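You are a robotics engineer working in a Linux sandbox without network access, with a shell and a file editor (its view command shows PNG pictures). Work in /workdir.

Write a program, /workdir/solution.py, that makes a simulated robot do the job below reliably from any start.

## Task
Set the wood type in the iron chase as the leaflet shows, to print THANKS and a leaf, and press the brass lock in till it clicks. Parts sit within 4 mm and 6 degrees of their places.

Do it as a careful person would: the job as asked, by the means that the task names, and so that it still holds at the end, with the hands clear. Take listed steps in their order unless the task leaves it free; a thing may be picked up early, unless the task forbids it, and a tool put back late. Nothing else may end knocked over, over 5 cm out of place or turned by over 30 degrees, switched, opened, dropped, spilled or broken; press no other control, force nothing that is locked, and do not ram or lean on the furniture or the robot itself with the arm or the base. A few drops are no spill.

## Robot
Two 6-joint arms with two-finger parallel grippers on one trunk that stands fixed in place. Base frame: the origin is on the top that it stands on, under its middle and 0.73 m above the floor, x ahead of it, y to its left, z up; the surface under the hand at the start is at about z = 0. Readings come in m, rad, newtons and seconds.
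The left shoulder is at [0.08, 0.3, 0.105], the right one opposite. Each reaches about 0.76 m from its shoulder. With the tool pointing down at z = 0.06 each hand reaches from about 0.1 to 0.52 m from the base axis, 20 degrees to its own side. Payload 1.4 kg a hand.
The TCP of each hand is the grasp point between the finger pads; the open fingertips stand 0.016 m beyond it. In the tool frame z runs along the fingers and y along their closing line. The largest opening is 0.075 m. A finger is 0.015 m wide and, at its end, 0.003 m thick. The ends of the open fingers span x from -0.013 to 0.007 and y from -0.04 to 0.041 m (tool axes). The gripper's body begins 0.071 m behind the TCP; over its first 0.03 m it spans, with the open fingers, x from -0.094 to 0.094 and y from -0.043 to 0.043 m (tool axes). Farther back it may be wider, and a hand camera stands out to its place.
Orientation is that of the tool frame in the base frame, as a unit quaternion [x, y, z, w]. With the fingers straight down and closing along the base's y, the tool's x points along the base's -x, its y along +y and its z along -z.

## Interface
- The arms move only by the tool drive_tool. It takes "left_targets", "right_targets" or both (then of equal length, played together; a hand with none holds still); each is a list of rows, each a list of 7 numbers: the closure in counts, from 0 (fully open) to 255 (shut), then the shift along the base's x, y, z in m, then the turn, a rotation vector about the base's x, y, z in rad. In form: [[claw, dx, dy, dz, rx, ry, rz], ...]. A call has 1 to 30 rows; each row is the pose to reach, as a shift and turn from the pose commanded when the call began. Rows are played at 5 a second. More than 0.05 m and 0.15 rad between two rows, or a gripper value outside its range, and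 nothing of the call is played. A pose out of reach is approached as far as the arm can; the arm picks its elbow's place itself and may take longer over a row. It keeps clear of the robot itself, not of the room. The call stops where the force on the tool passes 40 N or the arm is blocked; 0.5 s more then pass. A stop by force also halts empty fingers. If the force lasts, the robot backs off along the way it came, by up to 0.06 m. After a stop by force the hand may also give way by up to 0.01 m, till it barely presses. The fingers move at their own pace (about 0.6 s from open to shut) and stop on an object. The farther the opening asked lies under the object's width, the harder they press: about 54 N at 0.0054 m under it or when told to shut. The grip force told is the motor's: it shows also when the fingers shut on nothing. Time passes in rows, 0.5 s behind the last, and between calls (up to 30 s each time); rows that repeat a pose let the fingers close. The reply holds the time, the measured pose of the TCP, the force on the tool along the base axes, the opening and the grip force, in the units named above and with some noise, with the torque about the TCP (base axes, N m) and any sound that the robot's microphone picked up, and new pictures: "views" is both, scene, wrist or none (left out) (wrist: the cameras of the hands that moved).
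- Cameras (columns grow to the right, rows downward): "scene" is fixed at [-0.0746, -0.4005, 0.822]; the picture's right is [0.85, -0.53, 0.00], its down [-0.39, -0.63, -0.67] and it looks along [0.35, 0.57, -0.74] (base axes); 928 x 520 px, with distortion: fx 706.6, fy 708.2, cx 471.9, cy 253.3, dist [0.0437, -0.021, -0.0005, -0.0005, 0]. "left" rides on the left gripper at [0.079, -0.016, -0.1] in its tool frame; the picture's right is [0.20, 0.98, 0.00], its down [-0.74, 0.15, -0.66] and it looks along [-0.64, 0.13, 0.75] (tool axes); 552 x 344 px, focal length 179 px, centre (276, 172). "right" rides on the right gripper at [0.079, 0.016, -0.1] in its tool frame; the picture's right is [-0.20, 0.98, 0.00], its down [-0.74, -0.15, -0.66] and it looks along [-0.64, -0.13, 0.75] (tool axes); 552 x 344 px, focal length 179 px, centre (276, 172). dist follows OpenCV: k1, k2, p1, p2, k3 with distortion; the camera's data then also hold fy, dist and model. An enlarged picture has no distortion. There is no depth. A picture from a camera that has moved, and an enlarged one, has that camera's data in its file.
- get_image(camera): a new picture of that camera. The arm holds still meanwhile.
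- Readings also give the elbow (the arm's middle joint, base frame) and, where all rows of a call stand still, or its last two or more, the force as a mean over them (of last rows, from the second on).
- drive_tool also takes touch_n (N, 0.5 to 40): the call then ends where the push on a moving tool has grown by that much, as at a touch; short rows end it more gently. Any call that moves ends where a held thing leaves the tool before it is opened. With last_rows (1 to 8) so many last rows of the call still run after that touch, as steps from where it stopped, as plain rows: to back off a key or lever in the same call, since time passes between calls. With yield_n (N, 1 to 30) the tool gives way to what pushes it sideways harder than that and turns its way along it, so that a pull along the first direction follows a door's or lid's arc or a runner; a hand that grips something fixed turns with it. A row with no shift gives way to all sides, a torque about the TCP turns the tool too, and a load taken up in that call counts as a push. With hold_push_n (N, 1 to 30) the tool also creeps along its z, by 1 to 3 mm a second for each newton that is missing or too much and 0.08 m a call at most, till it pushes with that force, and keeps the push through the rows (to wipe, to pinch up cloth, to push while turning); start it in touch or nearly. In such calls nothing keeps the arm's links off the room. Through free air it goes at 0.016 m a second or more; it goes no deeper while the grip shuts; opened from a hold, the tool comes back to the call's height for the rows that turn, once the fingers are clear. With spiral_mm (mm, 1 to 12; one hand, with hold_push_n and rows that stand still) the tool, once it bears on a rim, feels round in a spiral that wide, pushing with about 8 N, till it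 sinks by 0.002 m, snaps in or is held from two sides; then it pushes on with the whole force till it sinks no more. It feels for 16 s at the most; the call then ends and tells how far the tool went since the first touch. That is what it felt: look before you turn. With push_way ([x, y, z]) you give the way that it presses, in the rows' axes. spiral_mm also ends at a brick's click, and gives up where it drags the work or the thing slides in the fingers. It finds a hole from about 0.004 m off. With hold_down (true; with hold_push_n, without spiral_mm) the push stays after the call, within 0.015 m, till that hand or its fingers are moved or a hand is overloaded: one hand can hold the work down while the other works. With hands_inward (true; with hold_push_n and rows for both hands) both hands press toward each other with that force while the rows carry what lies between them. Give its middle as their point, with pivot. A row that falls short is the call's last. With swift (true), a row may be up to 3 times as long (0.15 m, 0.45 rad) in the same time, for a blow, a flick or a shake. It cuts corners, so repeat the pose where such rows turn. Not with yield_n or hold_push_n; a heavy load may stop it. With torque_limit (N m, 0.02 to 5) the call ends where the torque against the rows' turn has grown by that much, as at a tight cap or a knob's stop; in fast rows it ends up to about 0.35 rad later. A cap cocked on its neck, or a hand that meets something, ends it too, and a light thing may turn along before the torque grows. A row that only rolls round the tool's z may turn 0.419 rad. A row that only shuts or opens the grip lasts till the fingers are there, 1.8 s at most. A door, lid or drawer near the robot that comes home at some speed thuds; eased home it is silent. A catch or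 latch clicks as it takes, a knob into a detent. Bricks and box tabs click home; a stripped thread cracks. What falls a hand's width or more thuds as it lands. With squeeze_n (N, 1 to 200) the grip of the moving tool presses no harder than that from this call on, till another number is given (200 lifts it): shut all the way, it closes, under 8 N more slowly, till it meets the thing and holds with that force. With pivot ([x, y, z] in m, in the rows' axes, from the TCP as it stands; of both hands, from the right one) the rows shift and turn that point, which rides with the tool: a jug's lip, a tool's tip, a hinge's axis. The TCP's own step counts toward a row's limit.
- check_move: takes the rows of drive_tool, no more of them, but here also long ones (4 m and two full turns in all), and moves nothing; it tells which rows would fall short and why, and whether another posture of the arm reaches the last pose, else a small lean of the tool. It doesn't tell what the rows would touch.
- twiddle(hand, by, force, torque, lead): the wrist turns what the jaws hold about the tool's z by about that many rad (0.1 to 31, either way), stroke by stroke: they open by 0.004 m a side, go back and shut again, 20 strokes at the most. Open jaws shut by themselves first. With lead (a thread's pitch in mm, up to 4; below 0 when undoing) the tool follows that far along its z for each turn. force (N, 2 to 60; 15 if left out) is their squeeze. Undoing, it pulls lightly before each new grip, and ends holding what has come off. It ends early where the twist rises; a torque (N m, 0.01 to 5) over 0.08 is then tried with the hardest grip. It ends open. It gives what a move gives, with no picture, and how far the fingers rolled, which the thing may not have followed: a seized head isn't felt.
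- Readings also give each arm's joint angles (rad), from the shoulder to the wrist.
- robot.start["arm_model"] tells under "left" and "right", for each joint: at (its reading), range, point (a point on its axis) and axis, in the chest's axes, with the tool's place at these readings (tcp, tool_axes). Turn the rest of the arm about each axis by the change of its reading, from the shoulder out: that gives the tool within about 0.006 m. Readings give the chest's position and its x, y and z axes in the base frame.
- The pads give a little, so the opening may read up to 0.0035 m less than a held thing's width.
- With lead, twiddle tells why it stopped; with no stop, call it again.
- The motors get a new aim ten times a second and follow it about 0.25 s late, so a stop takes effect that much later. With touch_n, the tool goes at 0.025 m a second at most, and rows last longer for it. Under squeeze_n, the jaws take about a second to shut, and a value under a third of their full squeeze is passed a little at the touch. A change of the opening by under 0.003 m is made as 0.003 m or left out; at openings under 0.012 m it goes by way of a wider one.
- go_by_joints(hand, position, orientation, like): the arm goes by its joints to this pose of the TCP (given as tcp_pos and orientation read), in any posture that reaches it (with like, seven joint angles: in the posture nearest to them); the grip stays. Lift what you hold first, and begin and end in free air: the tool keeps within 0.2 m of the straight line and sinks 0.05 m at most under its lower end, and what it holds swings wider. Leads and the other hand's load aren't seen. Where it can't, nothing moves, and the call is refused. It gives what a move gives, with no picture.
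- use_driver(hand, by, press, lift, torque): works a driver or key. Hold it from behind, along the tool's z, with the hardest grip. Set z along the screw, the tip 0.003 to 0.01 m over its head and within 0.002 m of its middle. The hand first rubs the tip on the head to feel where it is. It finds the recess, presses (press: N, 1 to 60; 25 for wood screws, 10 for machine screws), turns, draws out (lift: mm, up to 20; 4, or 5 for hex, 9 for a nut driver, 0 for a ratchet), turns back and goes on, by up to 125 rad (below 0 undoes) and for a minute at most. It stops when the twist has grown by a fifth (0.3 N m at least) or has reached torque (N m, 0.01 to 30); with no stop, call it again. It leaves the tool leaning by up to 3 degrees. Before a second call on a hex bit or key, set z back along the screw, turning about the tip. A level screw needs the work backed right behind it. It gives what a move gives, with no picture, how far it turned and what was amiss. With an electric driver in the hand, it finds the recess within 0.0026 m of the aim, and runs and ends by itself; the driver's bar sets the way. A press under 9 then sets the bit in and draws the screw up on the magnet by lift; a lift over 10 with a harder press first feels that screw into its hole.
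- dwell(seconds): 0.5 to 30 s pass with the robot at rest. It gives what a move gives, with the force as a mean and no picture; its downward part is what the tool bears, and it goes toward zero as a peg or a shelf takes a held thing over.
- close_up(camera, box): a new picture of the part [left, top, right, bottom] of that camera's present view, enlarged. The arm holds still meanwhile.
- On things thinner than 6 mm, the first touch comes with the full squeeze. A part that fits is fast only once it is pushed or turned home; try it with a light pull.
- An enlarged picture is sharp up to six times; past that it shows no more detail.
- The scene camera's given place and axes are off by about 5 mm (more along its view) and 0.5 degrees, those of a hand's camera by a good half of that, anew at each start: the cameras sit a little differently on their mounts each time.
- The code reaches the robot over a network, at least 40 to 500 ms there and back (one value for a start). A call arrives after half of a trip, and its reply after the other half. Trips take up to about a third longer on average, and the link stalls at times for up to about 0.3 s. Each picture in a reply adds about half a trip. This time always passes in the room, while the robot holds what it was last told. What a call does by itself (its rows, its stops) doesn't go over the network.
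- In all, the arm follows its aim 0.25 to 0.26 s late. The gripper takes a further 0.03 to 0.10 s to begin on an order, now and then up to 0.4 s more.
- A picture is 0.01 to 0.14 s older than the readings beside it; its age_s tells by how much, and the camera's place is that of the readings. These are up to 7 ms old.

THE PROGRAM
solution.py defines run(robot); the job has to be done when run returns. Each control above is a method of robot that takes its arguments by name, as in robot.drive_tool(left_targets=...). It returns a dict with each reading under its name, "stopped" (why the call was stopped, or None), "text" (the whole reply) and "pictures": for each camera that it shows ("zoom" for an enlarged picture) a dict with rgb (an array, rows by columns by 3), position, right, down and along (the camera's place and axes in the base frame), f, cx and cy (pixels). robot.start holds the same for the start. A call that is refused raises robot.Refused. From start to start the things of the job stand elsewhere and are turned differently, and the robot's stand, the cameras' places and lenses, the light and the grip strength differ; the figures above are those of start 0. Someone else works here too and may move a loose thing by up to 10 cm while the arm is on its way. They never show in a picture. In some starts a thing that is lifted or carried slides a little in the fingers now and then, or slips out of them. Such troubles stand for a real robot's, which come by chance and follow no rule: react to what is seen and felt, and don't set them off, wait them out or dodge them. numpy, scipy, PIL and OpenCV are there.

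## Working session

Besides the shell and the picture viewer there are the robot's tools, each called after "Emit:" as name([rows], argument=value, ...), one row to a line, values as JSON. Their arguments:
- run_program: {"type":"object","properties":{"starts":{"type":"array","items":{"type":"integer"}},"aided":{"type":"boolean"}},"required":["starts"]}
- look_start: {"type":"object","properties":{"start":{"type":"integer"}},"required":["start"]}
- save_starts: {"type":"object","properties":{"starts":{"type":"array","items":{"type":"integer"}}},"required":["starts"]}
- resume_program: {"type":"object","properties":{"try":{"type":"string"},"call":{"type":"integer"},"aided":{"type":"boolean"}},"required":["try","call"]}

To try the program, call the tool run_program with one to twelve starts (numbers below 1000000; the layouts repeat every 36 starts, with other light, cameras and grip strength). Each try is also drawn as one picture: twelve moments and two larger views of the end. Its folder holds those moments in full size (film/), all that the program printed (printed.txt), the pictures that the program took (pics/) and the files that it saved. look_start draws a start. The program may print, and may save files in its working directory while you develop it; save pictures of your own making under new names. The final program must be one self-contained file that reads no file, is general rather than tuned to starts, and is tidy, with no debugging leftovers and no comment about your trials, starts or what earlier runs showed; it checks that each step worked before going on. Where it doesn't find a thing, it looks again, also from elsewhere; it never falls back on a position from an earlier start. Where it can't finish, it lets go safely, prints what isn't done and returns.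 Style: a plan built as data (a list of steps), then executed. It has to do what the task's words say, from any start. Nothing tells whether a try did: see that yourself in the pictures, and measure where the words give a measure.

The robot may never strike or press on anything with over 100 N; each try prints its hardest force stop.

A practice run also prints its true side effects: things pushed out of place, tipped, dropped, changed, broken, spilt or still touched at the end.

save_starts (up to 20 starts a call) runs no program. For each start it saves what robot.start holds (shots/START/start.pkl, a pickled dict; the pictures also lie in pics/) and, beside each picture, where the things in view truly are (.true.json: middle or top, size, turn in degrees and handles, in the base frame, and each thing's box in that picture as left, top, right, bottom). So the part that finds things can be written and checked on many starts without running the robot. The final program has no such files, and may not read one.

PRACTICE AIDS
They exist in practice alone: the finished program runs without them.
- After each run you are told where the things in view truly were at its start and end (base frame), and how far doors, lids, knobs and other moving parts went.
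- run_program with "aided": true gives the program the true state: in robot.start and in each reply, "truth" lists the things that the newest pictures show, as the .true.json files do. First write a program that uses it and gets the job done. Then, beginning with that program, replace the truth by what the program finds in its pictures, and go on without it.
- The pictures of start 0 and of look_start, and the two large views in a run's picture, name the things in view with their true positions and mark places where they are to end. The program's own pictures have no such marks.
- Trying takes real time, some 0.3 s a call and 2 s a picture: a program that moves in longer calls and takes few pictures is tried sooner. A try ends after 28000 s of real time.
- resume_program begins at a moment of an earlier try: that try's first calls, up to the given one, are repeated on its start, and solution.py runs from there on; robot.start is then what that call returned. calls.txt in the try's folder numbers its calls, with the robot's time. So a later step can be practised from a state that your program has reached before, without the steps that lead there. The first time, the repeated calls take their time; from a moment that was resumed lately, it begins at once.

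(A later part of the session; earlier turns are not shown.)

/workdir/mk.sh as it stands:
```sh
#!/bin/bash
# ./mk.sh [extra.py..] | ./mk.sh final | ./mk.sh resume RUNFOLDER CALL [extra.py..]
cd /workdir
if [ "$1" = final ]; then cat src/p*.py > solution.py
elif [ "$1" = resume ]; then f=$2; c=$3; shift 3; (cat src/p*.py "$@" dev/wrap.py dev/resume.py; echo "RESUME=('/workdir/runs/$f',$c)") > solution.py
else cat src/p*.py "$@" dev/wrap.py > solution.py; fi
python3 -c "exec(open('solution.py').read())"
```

```bash
cd /workdir && diff -ru bak/src_031 src | head -400
```

```text
diff -ru bak/src_031/p2.py src/p2.py
--- bak/src_031/p2.py	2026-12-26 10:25:16.122165275 +0000
+++ src/p2.py	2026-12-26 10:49:34.779497272 +0000
@@ -349,9 +349,8 @@
     return [np.array([TABLE_X[columns[i]], TABLE_Y[rows[i]], 15 * MM]) for i in order]
 
 
-def find_chase(view, tilt, near=None):
-    """The chase in a view whose own tilt is uncertain by `tilt`, or None.  It must show clearly,
-    or a little less so if it is `near` a known pose."""
+def dark_frames(view):
+    """The few poses on the table at which something like the chase's dark frame shows."""
     dark = np.clip(3 - 4.5 * view.light / view.level, -1, 1) * view.clear
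     dark = view.flatten(dark, plane(TABLE_X[::2], TABLE_Y[::2], 15 * MM))
     steps, yaws = np.arange(-36, 37) * 0.004, np.arange(-180, 0, 5) * DEG
@@ -363,12 +362,25 @@
         pattern = np.float32(ring / ring.sum() - outside / outside.sum())
         scores.append(cv2.filter2D(dark, -1, pattern, borderType=cv2.BORDER_CONSTANT))
     top = np.max(scores, axis=0)
-    rows, columns = np.nonzero((top == maximum_filter(top, 15)) & (top > 0.45))
-    fits = []
-    for i in np.argsort(-top[rows, columns])[:6]:
-        row, column = rows[i], columns[i]
-        yaw = yaws[np.argmax([score[row, column] for score in scores])]
-        start = shift(TABLE_X[2 * column], TABLE_Y[2 * row]) @ turn(z=yaw)
+    peaks = np.argwhere((top == maximum_filter(top, 15)) & (top > 0.45))
+    return [shift(TABLE_X[2 * column], TABLE_Y[2 * row])
+            @ turn(z=yaws[np.argmax([score[row, column] for score in scores])])
+            for row, column in sorted(peaks, key=lambda peak: -top[tuple(peak)])[:6]]
+
+
+def is_empty(view, chase):
+    """Whether no wood shows in a chase's pocket, as it does in the leaflet's drawings."""
+    floor = grid(np.arange(-80, 70, 4) * MM, np.arange(-6, 7, 3) * MM, [FLOOR])
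+    pixels = view.project(carry(chase, floor))
+    shown = view.inside(pixels) * view.at(view.clear, pixels)
+    return view.at(view.wood, pixels) @ shown < 0.25 * shown.sum()
+
+
+def find_chase(view, tilt, near=None):
+    """The chase in a view whose own tilt is uncertain by `tilt`, or None.  It must show clearly
+    and empty, unless it is `near` a known pose."""
+    fits, reaches = [], (5, 4, 3, 2.5)
+    for start in dark_frames(view):
         swing = lever(start[:3, 3] - view.eye)
         covariance = (swing @ spread((tilt, tilt, 1e-4), 1e-4) @ swing.T
                       + spread((0.2 * DEG, 0.2 * DEG, 3 * DEG), (7 * MM, 7 * MM, 4 * MM)))
@@ -376,9 +388,14 @@
         covariance[:, 3:5] *= 0.5
         covariance[3:5, 3:5] += np.eye(2) * (6 * MM) ** 2
         pose = search(view, CHASE, start, covariance, width=3 * MM)
-        fits.append(fit(view, CHASE, pose, 4 * covariance, reaches=(5, 4, 3, 2.5)))
+        found = fit(view, CHASE, pose, 4 * covariance, reaches=reaches)
+        fits.append(found)
+        if 0.6 < found.support < 0.95:      # only its long sides may have been matched
+            fits += [fit(view, CHASE, found.pose @ shift(x=slide), 4 * covariance, reaches=reaches)
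+                     for slide in np.array([-48, -32, -16, 16, 32, 48]) * MM]
     if near is None:
-        fits = [found for found in fits if found.support > 0.8 and found.count > 300]
+        fits = [found for found in fits
+                if found.support > 0.86 and found.count > 300 and is_empty(view, found.pose)]
     else:
         fits = [found for found in fits if found.support > 0.7 and found.count > 150
                 and apart(found.pose, near) < 0.13]
diff -ru bak/src_031/p3.py src/p3.py
--- bak/src_031/p3.py	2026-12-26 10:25:16.122183245 +0000
+++ src/p3.py	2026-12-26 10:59:00.113501225 +0000
@@ -19,6 +19,10 @@
     """A step did not work; the message tells what was seen or felt."""
 
 
+class Blocked(Trouble):
+    """A moving arm has met something."""
+
+
 MISHAPS = (Trouble, ValueError, IndexError, cv2.error)
 
 
@@ -161,6 +165,7 @@
         self.gains = white_balance(self.picture["rgb"])
         self.mount = self.given = inverse(self.reading) @ camera_pose(self.picture)
         self.clarity = 0.0                  # of the view that the camera's place was found from
+        self.offsets = []                   # what each such view has said of that place
         self.unlearn()
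 
     # -- where the hand is --
@@ -267,7 +272,8 @@
         self.doubt = self.doubt * np.outer(fade, fade)
         self.doubt[8:, 8:] += self.PLAY * (1 - keep ** 2) + spread(0.05 * DEG, 0.3 * MM)
         if reply["stopped"] and not options:
-            raise Trouble(f"the {self.side} arm {reply['stopped']}")
+            met = any(word in reply["stopped"] for word in ("blocked", "force"))
+            raise (Blocked if met else Trouble)(f"the {self.side} arm {reply['stopped']}")
 
     def readings_for(self, poses):
         """What the tool would read at these true poses."""
@@ -359,12 +365,15 @@
 
     def calibrate(self):
         """Finds the camera's true place on the hand from the wide open fingertips, unless these
-        have once shown clearly."""
-        if self.clarity < 0.4:
+        have once shown clearly.  An unclear view counts only if another agrees with it."""
+        if self.clarity < 0.15:
             self.grip(WIDEST)
             tips = [finger_outline(self.mirror, side, 0.095)[:TIP_POINTS] for side in (-1, 1)]
             view = self.look(carry(self.pose, np.vstack(tips)))
             view.pose = self.given
             offset, clarity = camera_offset(view, self.mirror, WIDEST)
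-            if clarity > self.clarity and np.linalg.norm(offset) < 16 * MM:
+            if any(np.linalg.norm(offset - old) < 0.8 * MM for old in self.offsets):
+                clarity = max(clarity, 0.05)
+            self.offsets.append(offset)
+            if clarity >= max(0.05, self.clarity) and np.linalg.norm(offset) < 16 * MM:
                 self.mount, self.clarity = shift(*offset) @ self.given, clarity
diff -ru bak/src_031/p4.py src/p4.py
--- bak/src_031/p4.py	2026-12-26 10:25:16.122198715 +0000
+++ src/p4.py	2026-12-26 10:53:30.607225506 +0000
@@ -90,7 +90,8 @@
     def __init__(self, hands):
         self.hands = hands
         self.chase = self.leaflet = None
-        self.walls = {}         # by the side of the chase: a pose whose x points into the wall
+        self.walls = {}         # on the left (1), on the right (-1): a pose whose x points into it
+        self.overseen = False   # whether the scene camera has looked for the walls
         self.loose = []         # sightings of the parts that lie about
         self.seated = {}        # the poses of the parts in the chase, in their order
         self.clutter = []       # balls around other things
@@ -159,7 +160,7 @@
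 
     def fixture_gap(self, balls, wary=True):
         """The distance to the walls and the leaflet; while these are not known, a wary hand
-        keeps within the space where the arms stood at the start."""
+        keeps within the space where the arms stood at the start, or close to the chase."""
         gaps = [((wall[:3, 3] - balls[:, :3]) @ wall[:3, 0] - balls[:, 3]).min()
                 for wall in self.walls.values()]
         if self.leaflet is not None:
@@ -167,8 +168,10 @@
         elif wary:
             ahead = balls[:, 0] + balls[:, 3] - np.maximum(0, balls[:, 2] - 0.05) / 2
             gaps.append(0.43 - ahead.max())
-        if self.chase is None and wary:
-            gaps.append(0.46 - (np.abs(balls[:, 1]) + balls[:, 3]).max())
+        if wary and not self.overseen:
+            for side in {-1, 1} - set(self.walls):
+                bound = 0.46 if self.chase is None else max(0.46, side * self.chase[1, 3] + 0.3)
+                gaps.append(bound - (side * balls[:, 1] + balls[:, 3]).max())
         return min(gaps, default=1.0)
 
     # -- poses --
diff -ru bak/src_031/p5.py src/p5.py
--- bak/src_031/p5.py	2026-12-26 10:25:16.122212455 +0000
+++ src/p5.py	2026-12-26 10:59:00.114123025 +0000
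@@ -37,12 +37,20 @@
             self.rest(self.busy)
         self.busy, above = hand, hand.lifted(goal)
         hand.rise()
-        routes = self.room.routes(hand, hand.lifted(hand.pose), above)
+        start = hand.lifted(hand.pose)
+        routes = self.room.routes(hand, start, above)
         route = next((poses for poses in routes if hand.can_follow([*poses, goal])), None)
         if route is None:
             self.room.setbacks += [(hand, goal)] * 3
             raise Trouble(f"the {hand.side} hand has no clear way to {where(goal)}")
-        hand.follow(route)
+        try:
+            hand.follow(route)
+        except Blocked:
+            self.room.setbacks += [(hand, goal)] * 3
+            reached = np.argmin([np.linalg.norm(twist_between(hand.pose, pose)) for pose in route])
+            back = [start, *route[:reached]][::-1]
+            hand.follow(straight(hand.pose, back[0], 30 * MM) + back[1:])
+            raise
         if np.linalg.norm(twist_between(hand.pose, above)[3:]) > 6 * MM:
             hand.settle(above, tolerance=6 * MM, tries=2)
         hand.command = hand.reading
@@ -88,15 +96,16 @@
 
     def survey(self, _):
         """Finds the chase, the leaflet, the walls and the parts, from scratch."""
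+        room = self.room = Room(self.hands)
+        self.evidence = {}
+        for eye in (self.scene, *self.hands):
+            eye.unlearn()
+        self.study(self.scene, self.scene.look())
         if self.busy:
             self.rest(self.busy)
-        self.scene.unlearn()
         for hand in self.hands:
-            hand.unlearn()
             hand.line(hand.home, step=30 * MM)
             hand.calibrate()
-        room = self.room = Room(self.hands)
-        self.evidence = {}
         for eye in itertools.chain([self.scene], self.look_about(np.array([0.3, 0]), 0.4)):
             self.study(eye, eye.look())
             if room.chase is not None and self.evidence.get("leaflet", 0) > 0.2:
@@ -137,12 +146,17 @@
             key = round(wall[1, 0])
             if wall[:3, 3] @ wall[:3, 0] > 0.43 and depth > self.evidence.get(key, 0.06):
                 room.walls[key], self.evidence[key] = wall, depth
+        room.overseen |= eye is self.scene
 
     def register(self, hand):
         """Has a hand look at the chase from close by, to learn how its own readings err."""
         if hand.oriented:
             return
         hand.oriented, room = True, self.room
+        for roll in np.array([-40, 40, -80, 80]) * DEG * hand.mirror:
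+            pose = hand.from_polar(0, 0.22, LOOK_HIGH, roll)
+            if not hand.clarity and room.strain(hand, pose, WIDEST) < EASY:
+                self.arrives(hand, pose)        # to see its fingertips before another ground
         poses = [tool_pose(room.chase[:3, 3] + turn(z=yaw)[:3, :3] @ (-back, 0, LOOK_HIGH), yaw)
                  for back in (0.05, 0.09, 0.14, 0.2, 0.27, 0.35, 0.45)
                  for yaw in (yaw_of(room.chase) + np.pi / 2, hand.arm.bearing(room.chase[:3, 3]))]
```

```bash
cd /workdir && ./mk.sh && cat src/p1.py src/p3.py
```

```text
"""Set wood type in the iron chase as the leaflet shows, and press the brass lock home.

The arms' readings are off by several degrees, so every grasp and every insertion is steered by
the hand cameras: models of the parts are fitted to the pictures, and each fit also teaches the
hand where it truly is.  Lengths are in metres, poses are 4 x 4 matrices in the base frame.
"""
import itertools
from contextlib import contextmanager
from dataclasses import dataclass

import cv2
import numpy as np
from scipy.ndimage import maximum_filter
from scipy.spatial.transform import Rotation

MM = 1e-3
DEG = np.pi / 180

# The job: each step is (action, part).  The row is built from the chase's far end to its pin.
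PLAN = [
    ("survey", None),
    ("set", "leaf"), ("set", "S"), ("set", "K"),
    ("set", "N"), ("set", "A"),
    ("set", "H"), ("set", "T"),
    ("proofread", None),
    ("set", "lock"),
    ("press", "lock"),
    ("inspect", None),
]
ROW = [name for action, name in PLAN if action == "set" and name != "lock"]


# ---------------------------------------------------------------------------------------------
# Poses
# ---------------------------------------------------------------------------------------------

def frame(rotation=np.eye(3), position=(0, 0, 0)):
    pose = np.eye(4)
    pose[:3, :3], pose[:3, 3] = rotation, position
    return pose


def rotation(vector):
    return cv2.Rodrigues(np.asarray(vector, float))[0]


def turn(x=0.0, y=0.0, z=0.0):
    return frame(rotation((x, y, z)))


def shift(x=0.0, y=0.0, z=0.0):
    return frame(position=(x, y, z))


def inverse(pose):
    return frame(pose[:3, :3].T, -pose[:3, :3].T @ pose[:3, 3])


def carry(pose, points):
    return np.asarray(points) @ pose[:3, :3].T + pose[:3, 3]


def moved(pose, twist):
    """The pose turned about its own origin by twist[:3] and shifted by twist[3:] (base axes)."""
    return frame(rotation(twist[:3]) @ pose[:3, :3], pose[:3, 3] + twist[3:])


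def twist_between(start, goal):
    spin = goal[:3, :3] @ start[:3, :3].T
    axis = (spin - spin.T)[[2, 0, 1], [1, 2, 0]] / 2
    sine, cosine = np.sqrt(axis @ axis), (np.trace(spin) - 1) / 2
    if cosine < -0.99:
        axis = Rotation.from_matrix(spin).as_rotvec()
    elif sine > 1e-9:
        axis *= np.arctan2(sine, cosine) / sine
    return np.concatenate([axis, goal[:3, 3] - start[:3, 3]])


def straight(start, goal, step):
    """Poses from just after `start` to `goal`, at most `step` apart."""
    twist = twist_between(start, goal)
    count = int(max(np.linalg.norm(twist[3:]) / step, np.linalg.norm(twist[:3]) / 0.1)) + 1
    return [moved(start, twist * (i + 1) / count) for i in range(count)]


def angle_between(a, b):
    return np.linalg.norm(twist_between(a, b)[:3])


def cross(a, b):
    return np.array([a[1] * b[2] - a[2] * b[1], a[2] * b[0] - a[0] * b[2],
                     a[0] * b[1] - a[1] * b[0]])


def lever(offset):
    """Turns a twist about one point into the same twist about the point `offset` from it."""
    matrix = np.eye(6)
    matrix[3:, :3] = np.cross(np.eye(3), offset).T
    return matrix


def spread(angles, lengths):
    """The covariance of a twist with these standard deviations."""
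    return np.diag(np.r_[np.broadcast_to(angles, 3), np.broadcast_to(lengths, 3)] ** 2)


def in_base_axes(covariance, pose):
    axes = np.kron(np.eye(2), pose[:3, :3])
    return axes @ covariance @ axes.T


def wrap(angle):
    return (angle + np.pi) % (2 * np.pi) - np.pi


def yaw_of(pose):
    return np.arctan2(pose[1, 0], pose[0, 0])


def tilt_of(pose):
    return np.arccos(np.clip(pose[2, 2], -1, 1))


def levelled(pose, height=0.0):
    return shift(*pose[:2, 3], height) @ turn(z=yaw_of(pose))


def raised(pose, height):
    return shift(z=height) @ pose


def apart(a, b):
    """The level distance between two poses."""
    return np.linalg.norm(a[:2, 3] - b[:2, 3])


def where(pose):
    return "({:.3f}, {:.3f}, {:.3f})".format(*pose[:3, 3])


def grid(*axes):
    return np.stack(np.meshgrid(*axes, indexing="ij"), -1).reshape(-1, len(axes))


def millimetres(text):
    return np.array([[float(n) for n in point.split(",")] for point in text.split()]) * MM


# ---------------------------------------------------------------------------------------------
# Models of the things
# ---------------------------------------------------------------------------------------------

GREY, IRON, IRON_TOP, INK, WOOD = range(5)
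LIGHTNESS = np.array([1.0, 0.0, 0.2, 0.15, 0.75])
WOOD_TINTS, BRASS_TINTS = (0.85, 1.54), (1.54, 2.4)     # (green - blue) / (red - green)

DEPTH = 32 * MM             # every part, across the chase
TYPE_HIGH = 23.3 * MM
FLOOR = 12 * MM             # the pocket's floor and rim above the table
RIM = 23 * MM
POCKET = np.array([95.6, 16.85]) * MM
FRAME = np.array([110.3, 32.1]) * MM
BED = np.array([113, 36]) * MM
PIN = np.array([84.15, 0, 24]) * MM

LEAFLET_HALF_WIDTH, LEAFLET_SLANT, LEAFLET_LEAN = 0.21, 0.305, 30 * DEG
# The wood-coloured drawings on the leaflet: left, right, bottom, top on its face.
LEAFLET_PRINT = millimetres("""-65,-182,55,75 166,143,50,86 84,-28,68,88 126,112,116,138
    82,25,184,214 -126,-171,183,217 -23,-72,183,217 -138,-152,248,270 -178,-192,248,270
    -77,-90,248,270 -36,-52,248,270""")


class Shape:
    """A rigid thing made of boxes, perhaps with a raised glyph (clockwise outlines) on top."""

    def __init__(self, boxes, glyph=(), spacing=1 * MM):
        self.boxes = [(np.array(low), np.array(high), stuff) for low, high, stuff in boxes]
        self.low = np.min([box[0] for box in self.boxes], axis=0)
        self.high = np.max([box[1] for box in self.boxes], axis=0)
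        self.corners = grid(*zip(self.low, self.high))
        self.glyph = glyph
        lines = []
        for low, high, _ in self.boxes:
            corners = grid(*zip(low, high))
            lines += [(corners[i], corners[i + bit])
                      for i in range(8) for bit in (1, 2, 4) if not i & bit]
        self.points, self.tangents, self.lines = self.sample(lines, spacing)
        if glyph:
            lines = [(np.r_[a, 0], np.r_[b, 0])
                     for ring in glyph for a, b in zip(ring, np.roll(ring, -1, axis=0))]
            self.glyph_edges = self.sample(lines, 0.8 * spacing)
            self.stencil = np.zeros((400, 400), np.uint8)
            cv2.fillPoly(self.stencil, [np.int32(ring / (0.1 * MM) + 200) for ring in glyph], 1)

    @staticmethod
    def sample(lines, spacing):
        points, tangents, numbers = [], [], []
        for number, (a, b) in enumerate(lines):
            length = np.linalg.norm(b - a)
            count = max(1, int(length / spacing))
            points += [a + (b - a) * (i + 0.5) / count for i in range(count)]
            tangents += [(b - a) / length] * count
            numbers += [number] * count
        return np.array(points), np.array(tangents), np.array(numbers)

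    def outline(self, eye):
        """Points, directions and numbers of the edges that may show from `eye` (shape's frame)."""
        if not self.glyph or eye[2] < 2 * TYPE_HIGH:
            return self.points, self.tangents, self.lines
        points, tangents, lines = self.glyph_edges
        facing = np.cross(tangents, eye - points)[:, 2] > 0
        points = np.c_[points[:, :2], np.where(facing, self.high[2], TYPE_HIGH)]
        return (np.vstack([self.points, points]), np.vstack([self.tangents, tangents]),
                np.r_[self.lines, lines + len(self.lines)])

    def cast(self, eye, rays):
        """How far along each ray the shape is met, and what it is made of there."""
        depth, stuff = np.full(len(rays), np.inf), np.full(len(rays), GREY)
        rays = np.where(np.abs(rays) < 1e-9, 1e-9, rays)
        for low, high, material in self.boxes:
            a, b = (low - eye) / rays, (high - eye) / rays
            entries = np.minimum(a, b)
            enter, leave = entries.max(1), np.maximum(a, b).min(1)
            hit = (enter < leave) & (enter > 0) & (enter < depth)
            depth[hit], stuff[hit] = enter[hit], material
            if material == IRON:
                stuff[hit & (entries.argmax(1) == 2)] = IRON_TOP
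        for height in np.linspace(self.high[2] + 1e-6, TYPE_HIGH, 5) if self.glyph else ():
            along = (height - eye[2]) / rays[:, 2]
            cell = np.clip((eye[:2] + rays[:, :2] * along[:, None]) / (0.1 * MM) + 200, 0, 399)
            inked = self.stencil[cell[:, 1].astype(int), cell[:, 0].astype(int)] > 0
            hit = inked & (along > 0) & (along < depth)
            depth[hit], stuff[hit] = along[hit], INK
        return depth, stuff


class Part(Shape):
    """A block.  Its origin is the middle of its foot; x runs along the row, y up the glyph."""

    def __init__(self, name, width, height, symmetric, *outlines):
        self.name, self.width, self.height = name, width * MM, height * MM
        self.symmetric = symmetric
        self.tints = WOOD_TINTS if outlines else BRASS_TINTS
        self.size = np.array([self.width, DEPTH, TYPE_HIGH if outlines else self.height])
        self.middle = self.size * [0, 0, 0.5]
        # For each face, the frame in which the part stands on it.  Its proper foot comes first.
        faces = [turn(*DEG * np.array(angles)) for angles in
                 ((0, 0), (90, 0), (-90, 0), (0, 90), (0, -90), (180, 0))]
        self.feet = [shift(*self.middle) @ face @ shift(z=-np.abs(face[:3, 2]) @ self.size / 2)
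                     for face in faces]
        half = self.size[:2] / 2
        super().__init__([((*-half, 0), (*half, self.height), WOOD)],
                         [millimetres(text) for text in outlines])

    def foot(self, pose):
        """The frame of the face that is lowest at this pose."""
        return max(self.feet, key=lambda foot: (pose @ foot)[2, 2])

    def footings(self, pose):
        """Frames to grip the part by: its lowest face and, if it leans, a level one."""
        foot = self.foot(pose)
        if tilt_of(pose @ foot) < 8 * DEG:
            return [foot]
        x, y, z = carry(pose, self.middle)
        base = z + 7 * MM - np.abs(pose[2, :3]) @ self.size
        return [foot, inverse(pose) @ shift(x, y, base) @ turn(z=yaw_of(pose @ foot))]

    def lies_flat(self, pose):
        """Whether a part seen at this pose lies on the bare table."""
        stand = pose @ self.foot(pose)
        return tilt_of(stand) < 8 * DEG and stand[2, 3] < 8 * MM

    def laid_flat(self, pose):
        foot = self.foot(pose)
        return levelled(pose @ foot) @ inverse(foot)

    def lowest(self, pose):
        return carry(pose, self.corners)[:, 2].min()

    def likenesses(self, pose):
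        """The poses in which the part serves as it does in this one."""
        return [pose, pose @ turn(z=np.pi)] if self.symmetric else [pose]

    def nearest(self, pose, other):
        """Of the poses that look like `pose`, the one that is turned least from `other`."""
        rolls = [shift(*self.middle) @ turn(y=quarter * np.pi / 2) @ shift(*-self.middle)
                 for quarter in range(1 if self.glyph else 4)]
        return min((like @ roll for like in self.likenesses(pose) for roll in rolls),
                   key=lambda like: angle_between(like, other))


PARTS = {part.name: part for part in [
    Part("leaf", 30, 21, False,
         """-6.7,13.8 -5.6,12.1 -4.6,11.2 -3.2,11 -1.6,7 0.8,11 2.8,11.1 3.9,11.9 6.4,12 6.8,6.9
         5.6,4.5 5.9,2.4 11.8,1.4 10.8,-1.6 11.4,-4.4 7.4,-6.1 8,-9.4 8.9,-10.6 4.8,-11.6
         1.8,-10.5 0.4,-10.4 -0.6,-13.1 -2,-10.8 -2.3,-9 -3.5,-9.1 -2.3,-13.6 -3.4,-13.8
         -4.5,-10.2 -5,-7.2 -8.6,-7.6 -10,-2.2 -12.4,1.8 -12.2,2.7 -10.6,2.8 -10.6,6.2
         -11.6,9.8 -9.6,9"""),
    Part("S", 20, 21, True,
         """0.2,12.75 2.8,12.25 5.5,10.8 7.4,8.4 8.1,6 8.05,3.7 6.8,0.9 5,-0.85 2.75,-1.95
         -1.3,-2.6 -2.9,-3.6 -3.55,-5.2 -2.8,-6.9 -1.4,-7.7 0,-8 2.2,-7.35 3.6,-5.5 7.7,-7.55
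         6.6,-9.6 4.75,-11.3 2.45,-12.35 -0.2,-12.75 -2.8,-12.25 -5.5,-10.8 -7.4,-8.4 -8.1,-6
         -8.05,-3.7 -6.8,-0.9 -5,0.85 -2.75,1.95 1.3,2.6 2.9,3.6 3.55,5.2 2.8,6.9 1.4,7.7 0,8
         -2.2,7.35 -3.6,5.5 -7.7,7.55 -6.6,9.6 -4.75,11.3 -2.45,12.35"""),
    Part("K", 22, 21, False,
         """-9,12.6 -3,12.6 4.5,3.2 4.5,12.6 9.3,12.6 9.3,-12.6 4.5,-12.6 4.5,-4.7 2.2,-1.7
         -3.7,-12.6 -9.1,-12.6 -1,2.4"""),
    Part("N", 24, 21, True,
         """-10.1,12.6 -5.4,12.6 -5.4,-4.3 5,12.6 10.1,12.6 10.1,-12.6 5.4,-12.6 5.4,4.3
         -5,-12.6 -10.1,-12.6"""),
    Part("A", 26, 21, False,
         "-3.3,12.7 3.3,12.7 11.25,-12.6 6.25,-12.6 4.55,-7.2 -4.55,-7.2 -6.25,-12.6 -11.25,-12.6",
         "0,7.4 -3.15,-2.8 3.15,-2.8"),
    Part("H", 23, 21, True,
         """-9.6,12.6 -4.95,12.6 -4.95,2.15 4.95,2.15 4.95,12.6 9.6,12.6 9.6,-12.6 4.95,-12.6
         4.95,-2.15 -4.95,-2.15 -4.95,-12.6 -9.6,-12.6"""),
    Part("T", 21, 21, False,
         "-8.65,12.6 8.65,12.6 8.65,8.25 2.35,8.25 2.35,-12.6 -2.35,-12.6 -2.35,8.25 -8.65,8.25"),
    Part("lock", 22, 22.5, True),
]}

# The chase's origin is the middle of its foot; x runs along the pocket toward the pin.
CHASE = Shape([
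    ((*-BED, 0), (*BED, FLOOR - 2 * MM), IRON),
    ((*-BED, FLOOR - 2 * MM), (*BED, FLOOR), GREY),
    ((-FRAME[0], POCKET[1], FLOOR), (FRAME[0], FRAME[1], RIM), IRON),
    ((-FRAME[0], -FRAME[1], FLOOR), (FRAME[0], -POCKET[1], RIM), IRON),
    ((-FRAME[0], -POCKET[1], FLOOR), (-POCKET[0], POCKET[1], RIM), IRON),
    ((POCKET[0], -POCKET[1], FLOOR), (FRAME[0], POCKET[1], RIM), IRON),
], spacing=1.6 * MM)

# The left hand's fingers as its camera sees them (tool frame, fingers shut), for the finger at
# -y and the one at +y.  The first TIP_POINTS points outline the tip.  The right hand mirrors it.
FINGER_OUTLINES = {
    -1: millimetres("""3.3,2.1,3 7,0.1,13.5 7.9,-1.4,13.5 7.3,-2.5,13.5 3.8,-8.6,-8
        7,-25,-54 11,-23,-66 -20,-30,-75 -45,2,-57 -3.7,3.2,-16"""),
    1: millimetres("""-3.6,0.2,14 6.8,0.1,14 7.4,1.6,14 7.1,3.1,14 5.8,8.7,-8
        15,21,-56 10,27,-72 -20,25,-80 -44,2,-45 -10.2,0.2,7.7"""),
}
TIP_POINTS = 5
PALM = millimetres("-30,-70,-62 -30,70,-62 -30,70,-200 -30,-70,-200")
TIP = 16 * MM               # the fingertips beyond the TCP
WIDEST = 75 * MM

# Balls (x, y, z, radius; tool frame) that cover the left hand and its shut +y finger.
HAND_BALLS = millimetres("""85,-17,-107,18 55,-11,-112,10 20,-5,-115,12 -44,0,-120,32 -44,0,-160,32
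    -80,0,-100,18 -15,33,-82,15 -15,-33,-82,15 -86,35,-79,12 -86,-35,-79,12 -86,35,-95,12
    -86,-35,-95,12 -86,0,-79,12""")
FINGER_BALLS = millimetres("""4,1,12,4 -2,1,12,4 3,3,3,6 -6,3,2,6 1,6,-10,9 -12,6,-12,9
    0,10,-32,13 -24,10,-38,13 2,14,-58,14 -38,16,-62,16 -68,14,-66,14""")
# The same for the robot's mast and the feet of its arms (base frame).
ROBOT_BALLS = millimetres("""0,0,10,60 0,0,70,50 -10,0,130,40 -30,0,190,35 -50,0,250,35
    60,300,30,45 70,300,100,52 60,-300,30,45 70,-300,100,52""")


# ---------------------------------------------------------------------------------------------
< truncated lines 357-415 >
... corrected too; returns the thing's pose as seen after that."""
        seen = inverse(view.pose) @ found.pose
        noise = 2 * np.linalg.inv(found.information + np.linalg.inv(spread(0.3, 0.1)))
        swing = lever(found.pose[:3, 3] - found.middle)
        noise += slack + swing @ spread((0.4 * DEG, 0.4 * DEG, 0), 0) @ swing.T
        rows = self.sensitivity(found.pose[:3, 3])
        gain = self.doubt @ rows.T @ np.linalg.inv(rows @ self.doubt @ rows.T + noise)
        before = self.error
        for _ in range(3):
            miss = twist_between(self.camera @ seen, truth) + rows @ (self.error - before)
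            self.error = before + gain @ miss
        self.doubt = self.doubt - gain @ rows @ self.doubt
        view.pose = self.camera
        return self.camera @ seen


class Scene(Eye):
    """The fixed camera."""

    DOUBT = spread(0.6 * DEG, 8 * MM)

    def __init__(self, robot):
        self.robot, self.picture = robot, robot.start["pictures"]["scene"]
        self.given, self.gains = camera_pose(self.picture), white_balance(self.picture["rgb"])
        self.unlearn()

    @property
    def camera(self):
        return moved(self.given, self.error)

    def sensitivity(self, point):
        return lever(point - self.given[:3, 3])

    def look(self, points=None):
        return View(self.close_up("scene", points), self.camera, self.gains)


class Arm:
    """The kinematics of one arm."""

    def __init__(self, model, chest):
        self.zero = np.array(model["at"])[JOINTS]
        self.limits = np.array(model["range"])[JOINTS]
        self.points = np.array(model["point"])[JOINTS] + chest
        self.axes = np.array(model["axis"])[JOINTS]
        self.axes /= np.linalg.norm(self.axes, axis=1, keepdims=True)
        axes = Rotation.from_matrix(np.array(model["tool_axes"]).T).as_matrix()
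        self.tool = frame(axes, np.array(model["tcp"]) + chest)
        self.wrist = carry(inverse(self.tool), self.points[-1])
        self.base = self.points[0] * [1, 1, 0]

    def forward(self, angles):
        """The tool's pose, its Jacobian and the joints' places."""
        spin, origin, points, axes = np.eye(3), np.zeros(3), np.empty((6, 3)), np.empty((6, 3))
        for i, angle in enumerate(angles - self.zero):
            points[i], axes[i] = spin @ self.points[i] + origin, spin @ self.axes[i]
            spin = spin @ rotation(self.axes[i] * angle)
            origin = points[i] - spin @ self.points[i]
        tool = frame(spin, origin) @ self.tool
        return tool, np.vstack([axes.T, cross(axes.T, (tool[:3, 3] - points).T)]), points

    def bearing(self, point):
        return np.arctan2(point[1] - self.base[1], point[0] - self.base[0])

    def roll(self, tool):
        """How far the tool is turned about the vertical from facing away from the arm's foot."""
        return wrap(heading(tool)[0] - self.bearing(carry(tool, self.wrist)))

    def solve(self, tool):
        """Joint angles (elbow up, limits not applied) for a tool pose, or None."""
        angles = np.array([self.bearing(carry(tool, self.wrist)) * self.axes[0, 2], 0.3, 1.7, 1.1,
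                           np.pi / 2, self.roll(tool) * self.axes[5, 2]])
        for _ in range(14):
            pose, jacobian, _ = self.forward(angles)
            error = twist_between(pose, tool)
            if np.abs(error).max() < 2e-5:
                return angles
            step = np.linalg.solve(jacobian.T @ jacobian + 1e-6 * np.eye(6), jacobian.T @ error)
            angles = angles + step * min(1, 0.5 / np.abs(step).max())
        return None


class Hand(Eye):
    """One arm with its gripper and its camera.

    The error of its readings has three shares: offsets of the six joints, a shift of the arm's
    foot, and a twist of the tool that fades and is renewed as the arm moves.
    """

    PLAY = spread(0.6 * DEG, 2 * MM)
    DOUBT = np.diag(np.r_[(np.array([1, 1.5, 1.5, 2.5, 2.5, 2]) * DEG) ** 2, [(12 * MM) ** 2] * 2,
                          np.diag(PLAY)])

    def __init__(self, robot, side):
        start = robot.start
        self.robot, self.side, self.mirror = robot, side, 1 if side == "left" else -1
        self.arm = Arm(start["arm_model"][side], np.array(start["chest position"]))
        self.claw, self.clicked = 0, False
        self.load = self.held = None        # the part in the fingers, its pose in the tool frame
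        self.grasp = None
        self.read(start)
        self.command = self.reading
        self.picture = start["pictures"][side]
        self.gains = white_balance(self.picture["rgb"])
        self.mount = self.given = inverse(self.reading) @ camera_pose(self.picture)
        self.clarity = 0.0                  # of the view that the camera's place was found from
        self.offsets = []                   # what each such view has said of that place
        self.unlearn()

    # -- where the hand is --

    def read(self, reply):
        orientation = Rotation.from_quat(reply[f"{self.side}_orientation"])
        self.reading = frame(orientation.as_matrix(), reply[f"{self.side}_tcp_pos"])
        self.angles = np.array(reply[f"{self.side}_joint angles"])[JOINTS]
        self.opening = reply[f"{self.side}_opening"]
        self.clicked |= any(word in str(reply.get("heard")) for word in ("snap", "click"))

    def extra(self):
        return self.error[8:] + np.r_[0, 0, 0, self.error[6:8], 0]

    @property
    def pose(self):
        """The best estimate of the tool's true pose."""
        told, true = (self.arm.forward(self.angles + offset)[0] for offset in (0, self.error[:6]))
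        return moved(self.reading, twist_between(told, true) + self.extra())

    @property
    def camera(self):
        return self.pose @ self.mount

    @property
    def lag(self):
        """How far the hand has stayed behind its command."""
        return np.linalg.norm(self.command[:3, 3] - self.reading[:3, 3])

    def bodies(self):
        """The load, if there is one, as (shape, pose)."""
        return [(self.load, self.pose @ self.held)] if self.load else []

    def sensitivity(self, point):
        """How the error's shares move a point that rides with the tool."""
        tool, jacobian, _ = self.arm.forward(self.angles + self.error[:6])
        offset = point - tool[:3, 3] - self.extra()[3:]
        return lever(offset) @ np.c_[jacobian, np.eye(6)[:, 3:5], np.eye(6)]

    def angles_for(self, pose):
        """The joint readings at which the tool would truly have this pose, or None."""
        angles = self.arm.solve(moved(pose, -self.extra()))
        return None if angles is None else angles - self.error[:6]

    def leeway(self, angles):
        """How far the nearest joint is from its limit, or the elbow from stretching out."""
        room = np.minimum(angles - self.arm.limits[:, 0], self.arm.limits[:, 1] - angles)
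        return min(room.min(), 0.5 * (angles[2] - 0.69))

    def balls(self, pose, opening, angles):
        """Balls (x, y, z, radius) that cover the fingers, the hand and wrist, and the upper arm."""
        finger = FINGER_BALLS + [0, opening / 2, 0, 0]
        fingers, hand = (np.c_[carry(pose, local[:, :3]), local[:, 3]] for local in (
            np.vstack([finger, finger * [1, -1, 1, 1]]), HAND_BALLS * [1, self.mirror, 1, 1]))
        _, jacobian, joints = self.arm.forward(angles + self.error[:6])
        _, shoulder, elbow, wrist, knuckle, _ = joints + self.extra()[3:]
        forearm = np.c_[[wrist, knuckle + 0.022 * jacobian[:3, 4]], [0.04] * 2]
        upper_arm = np.c_[np.linspace(shoulder, elbow, 6), [0.03] * 6]
        return fingers, np.vstack([hand, forearm]), upper_arm

    def polar(self, pose):
        """A pose as bearing, reach and height from the arm's foot, then its roll and its lean."""
        bearing = self.arm.bearing(pose[:3, 3])
        yaw, lean = heading(turn(z=-bearing) @ pose)
        reach = np.linalg.norm(pose[:2, 3] - self.arm.base[:2])
        return np.r_[bearing, reach, pose[2, 3], yaw, lean]

    def from_polar(self, bearing, reach, height, roll=0.0, *lean):
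        local = tool_pose((reach, 0, height), roll, lean or (0, 0, 0))
        return shift(*self.arm.base) @ turn(z=bearing) @ local

    @property
    def home(self):
        """The resting pose."""
        return self.from_polar(0, 0.2, LOOK_HIGH)

    def lifted(self, pose):
        """A pose raised, if need be, till the fingertips and the load clear all on the table."""
        lowest = self.load.lowest(pose @ self.held) if self.load else carry(pose, (0, 0, TIP))[2]
        return raised(pose, max(0, TRAVEL - lowest))

    # -- moving --

    def send(self, control, twists, **options):
        """Gives a control rows for this hand; returns the reply and whether all is in reach."""
        rows = [[self.claw, *map(float, twist[3:]), *map(float, twist[:3])] for twist in twists]
        try:
            reply = control(**{f"{self.side}_targets": rows}, **options)
        except self.robot.Refused as refusal:
            raise Trouble(f"a move of the {self.side} arm was refused: {refusal}") from None
        return reply, not any("out of reach" in key or "fall short" in key for key in reply)

    def drive(self, twists, rest=2, **options):
        """Plays twists from the commanded pose and rests at the last."""
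        before = self.reading
        reply, reached = self.send(self.robot.drive_tool, twists + twists[-1:] * rest, **options)
        self.read(reply)
        played = reached and not reply["stopped"]
        self.command = moved(self.command, twists[-1]) if played else self.reading
        step = twist_between(before, self.reading)
        keep = np.exp(-(np.linalg.norm(step[3:]) + 0.05 * np.linalg.norm(step[:3])) / 0.3)
        fade = np.r_[np.ones(8), np.full(6, keep)]
        self.error = self.error * fade
        self.doubt = self.doubt * np.outer(fade, fade)
        self.doubt[8:, 8:] += self.PLAY * (1 - keep ** 2) + spread(0.05 * DEG, 0.3 * MM)
        if reply["stopped"] and not options:
            met = any(word in reply["stopped"] for word in ("blocked", "force"))
            raise (Blocked if met else Trouble)(f"the {self.side} arm {reply['stopped']}")

    def readings_for(self, poses):
        """What the tool would read at these true poses."""
        angles, readings = self.angles_for(self.pose), []
        here = self.arm.forward(self.angles if angles is None else angles)[0]
        for pose in poses:
            angles = self.angles_for(pose)
            if angles is None:
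                raise Trouble(f"the {self.side} arm can't reach {where(pose)}")
            readings.append(moved(self.reading, twist_between(here, self.arm.forward(angles)[0])))
        return readings

    def can_follow(self, poses):
        """Asks the robot whether it could move through these true poses."""
        poses = poses[::-1][::len(poses) // 25 + 1][::-1]
        twists = [twist_between(self.reading, row) for row in self.readings_for(poses)]
        for before, twist in zip(twists, twists[1:]):       # a turn goes on past half a circle
            if np.linalg.norm(twist[:3] - before[:3]) > np.pi:
                twist[:3] *= 1 - 2 * np.pi / np.linalg.norm(twist[:3])
        return self.send(self.robot.check_move, twists)[1]

    def follow(self, poses):
        """Moves through true poses, one to a row."""
        origin, readings = self.reading, self.readings_for(poses)
        while readings:
            rows, readings = readings[:20], readings[20:]
            self.drive([twist_between(origin, row) for row in rows], rest=0 if readings else 2)
            origin = rows[-1]

    def line(self, goal, step=12 * MM, lag=30 * MM):
        """Moves straight to a nearby pose, or leans gently on what is in the way."""
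        self.follow(straight(self.pose, goal, step))
        if self.lag > lag:
            self.relax()
            raise Trouble(f"something holds the {self.side} hand back")

    def relax(self, share=1.0):
        """Leans less on things: the command comes back by a share toward where the hand is."""
        self.drive([share * twist_between(self.command, pose)
                    for pose in straight(self.command, self.reading, 15 * MM)], rest=1)

    def settle(self, goal, tolerance=1.5 * MM, tries=3):
        """Moves to a nearby pose and makes up for what the joints' friction keeps back."""
        for _ in range(tries):
            self.line(goal, lag=17 * MM)
            miss = twist_between(self.pose, goal)
            if np.linalg.norm(miss[3:]) < tolerance and np.linalg.norm(miss[:3]) < 1 * DEG:
                return

    def rise(self):
        goal = self.lifted(self.pose)
        if goal[2, 3] > self.pose[2, 3] + 4 * MM:
            self.settle(goal, tolerance=6 * MM)

    def push(self, force):
        """Presses along the fingers with a force, then draws back till the hand is free."""
        self.drive([STILL], rest=14, hold_push_n=force)
        pressed = self.reading
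        back = np.r_[0, 0, 0, -6 * MM * pressed[:3, 2]]
        for _ in range(6):
            self.drive([back, 2 * back, 3 * back], rest=1)
            if self.reading[2, 3] > pressed[2, 3] + 8 * MM:
                break
        self.command = self.reading

    def holds(self):
        return self.load is not None and self.opening > self.grasp.width - 6 * MM

    def grip(self, opening):
        claw = int(round(255 * (1 - opening / WIDEST)))
        if claw != self.claw:
            self.claw = claw
            self.drive([STILL], rest=2)

    # -- looking --

    def look(self, points=None):
        """A view of these points of the room (None: the whole field), with the fingers masked."""
        return self.masked(self.close_up(self.side, points), self.opening)

    def masked(self, picture, opening):
        tool = self.pose
        view = View(picture, tool @ self.mount, self.gains)
        margin = view.f * (0.012 if self.clarity else 0.05)
        for side in (-1, 1):
            view.hide(carry(tool, finger_outline(self.mirror, side, opening)), margin)
        view.hide(carry(tool, PALM), margin)
        return view

    def calibrate(self):
        """Finds the camera's true place on the hand from the wide open fingertips, unless these
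        have once shown clearly.  An unclear view counts only if another agrees with it."""
        if self.clarity < 0.15:
            self.grip(WIDEST)
            tips = [finger_outline(self.mirror, side, 0.095)[:TIP_POINTS] for side in (-1, 1)]
            view = self.look(carry(self.pose, np.vstack(tips)))
            view.pose = self.given
            offset, clarity = camera_offset(view, self.mirror, WIDEST)
            if any(np.linalg.norm(offset - old) < 0.8 * MM for old in self.offsets):
                clarity = max(clarity, 0.05)
            self.offsets.append(offset)
            if clarity >= max(0.05, self.clarity) and np.linalg.norm(offset) < 16 * MM:
                self.mount, self.clarity = shift(*offset) @ self.given, clarity
```

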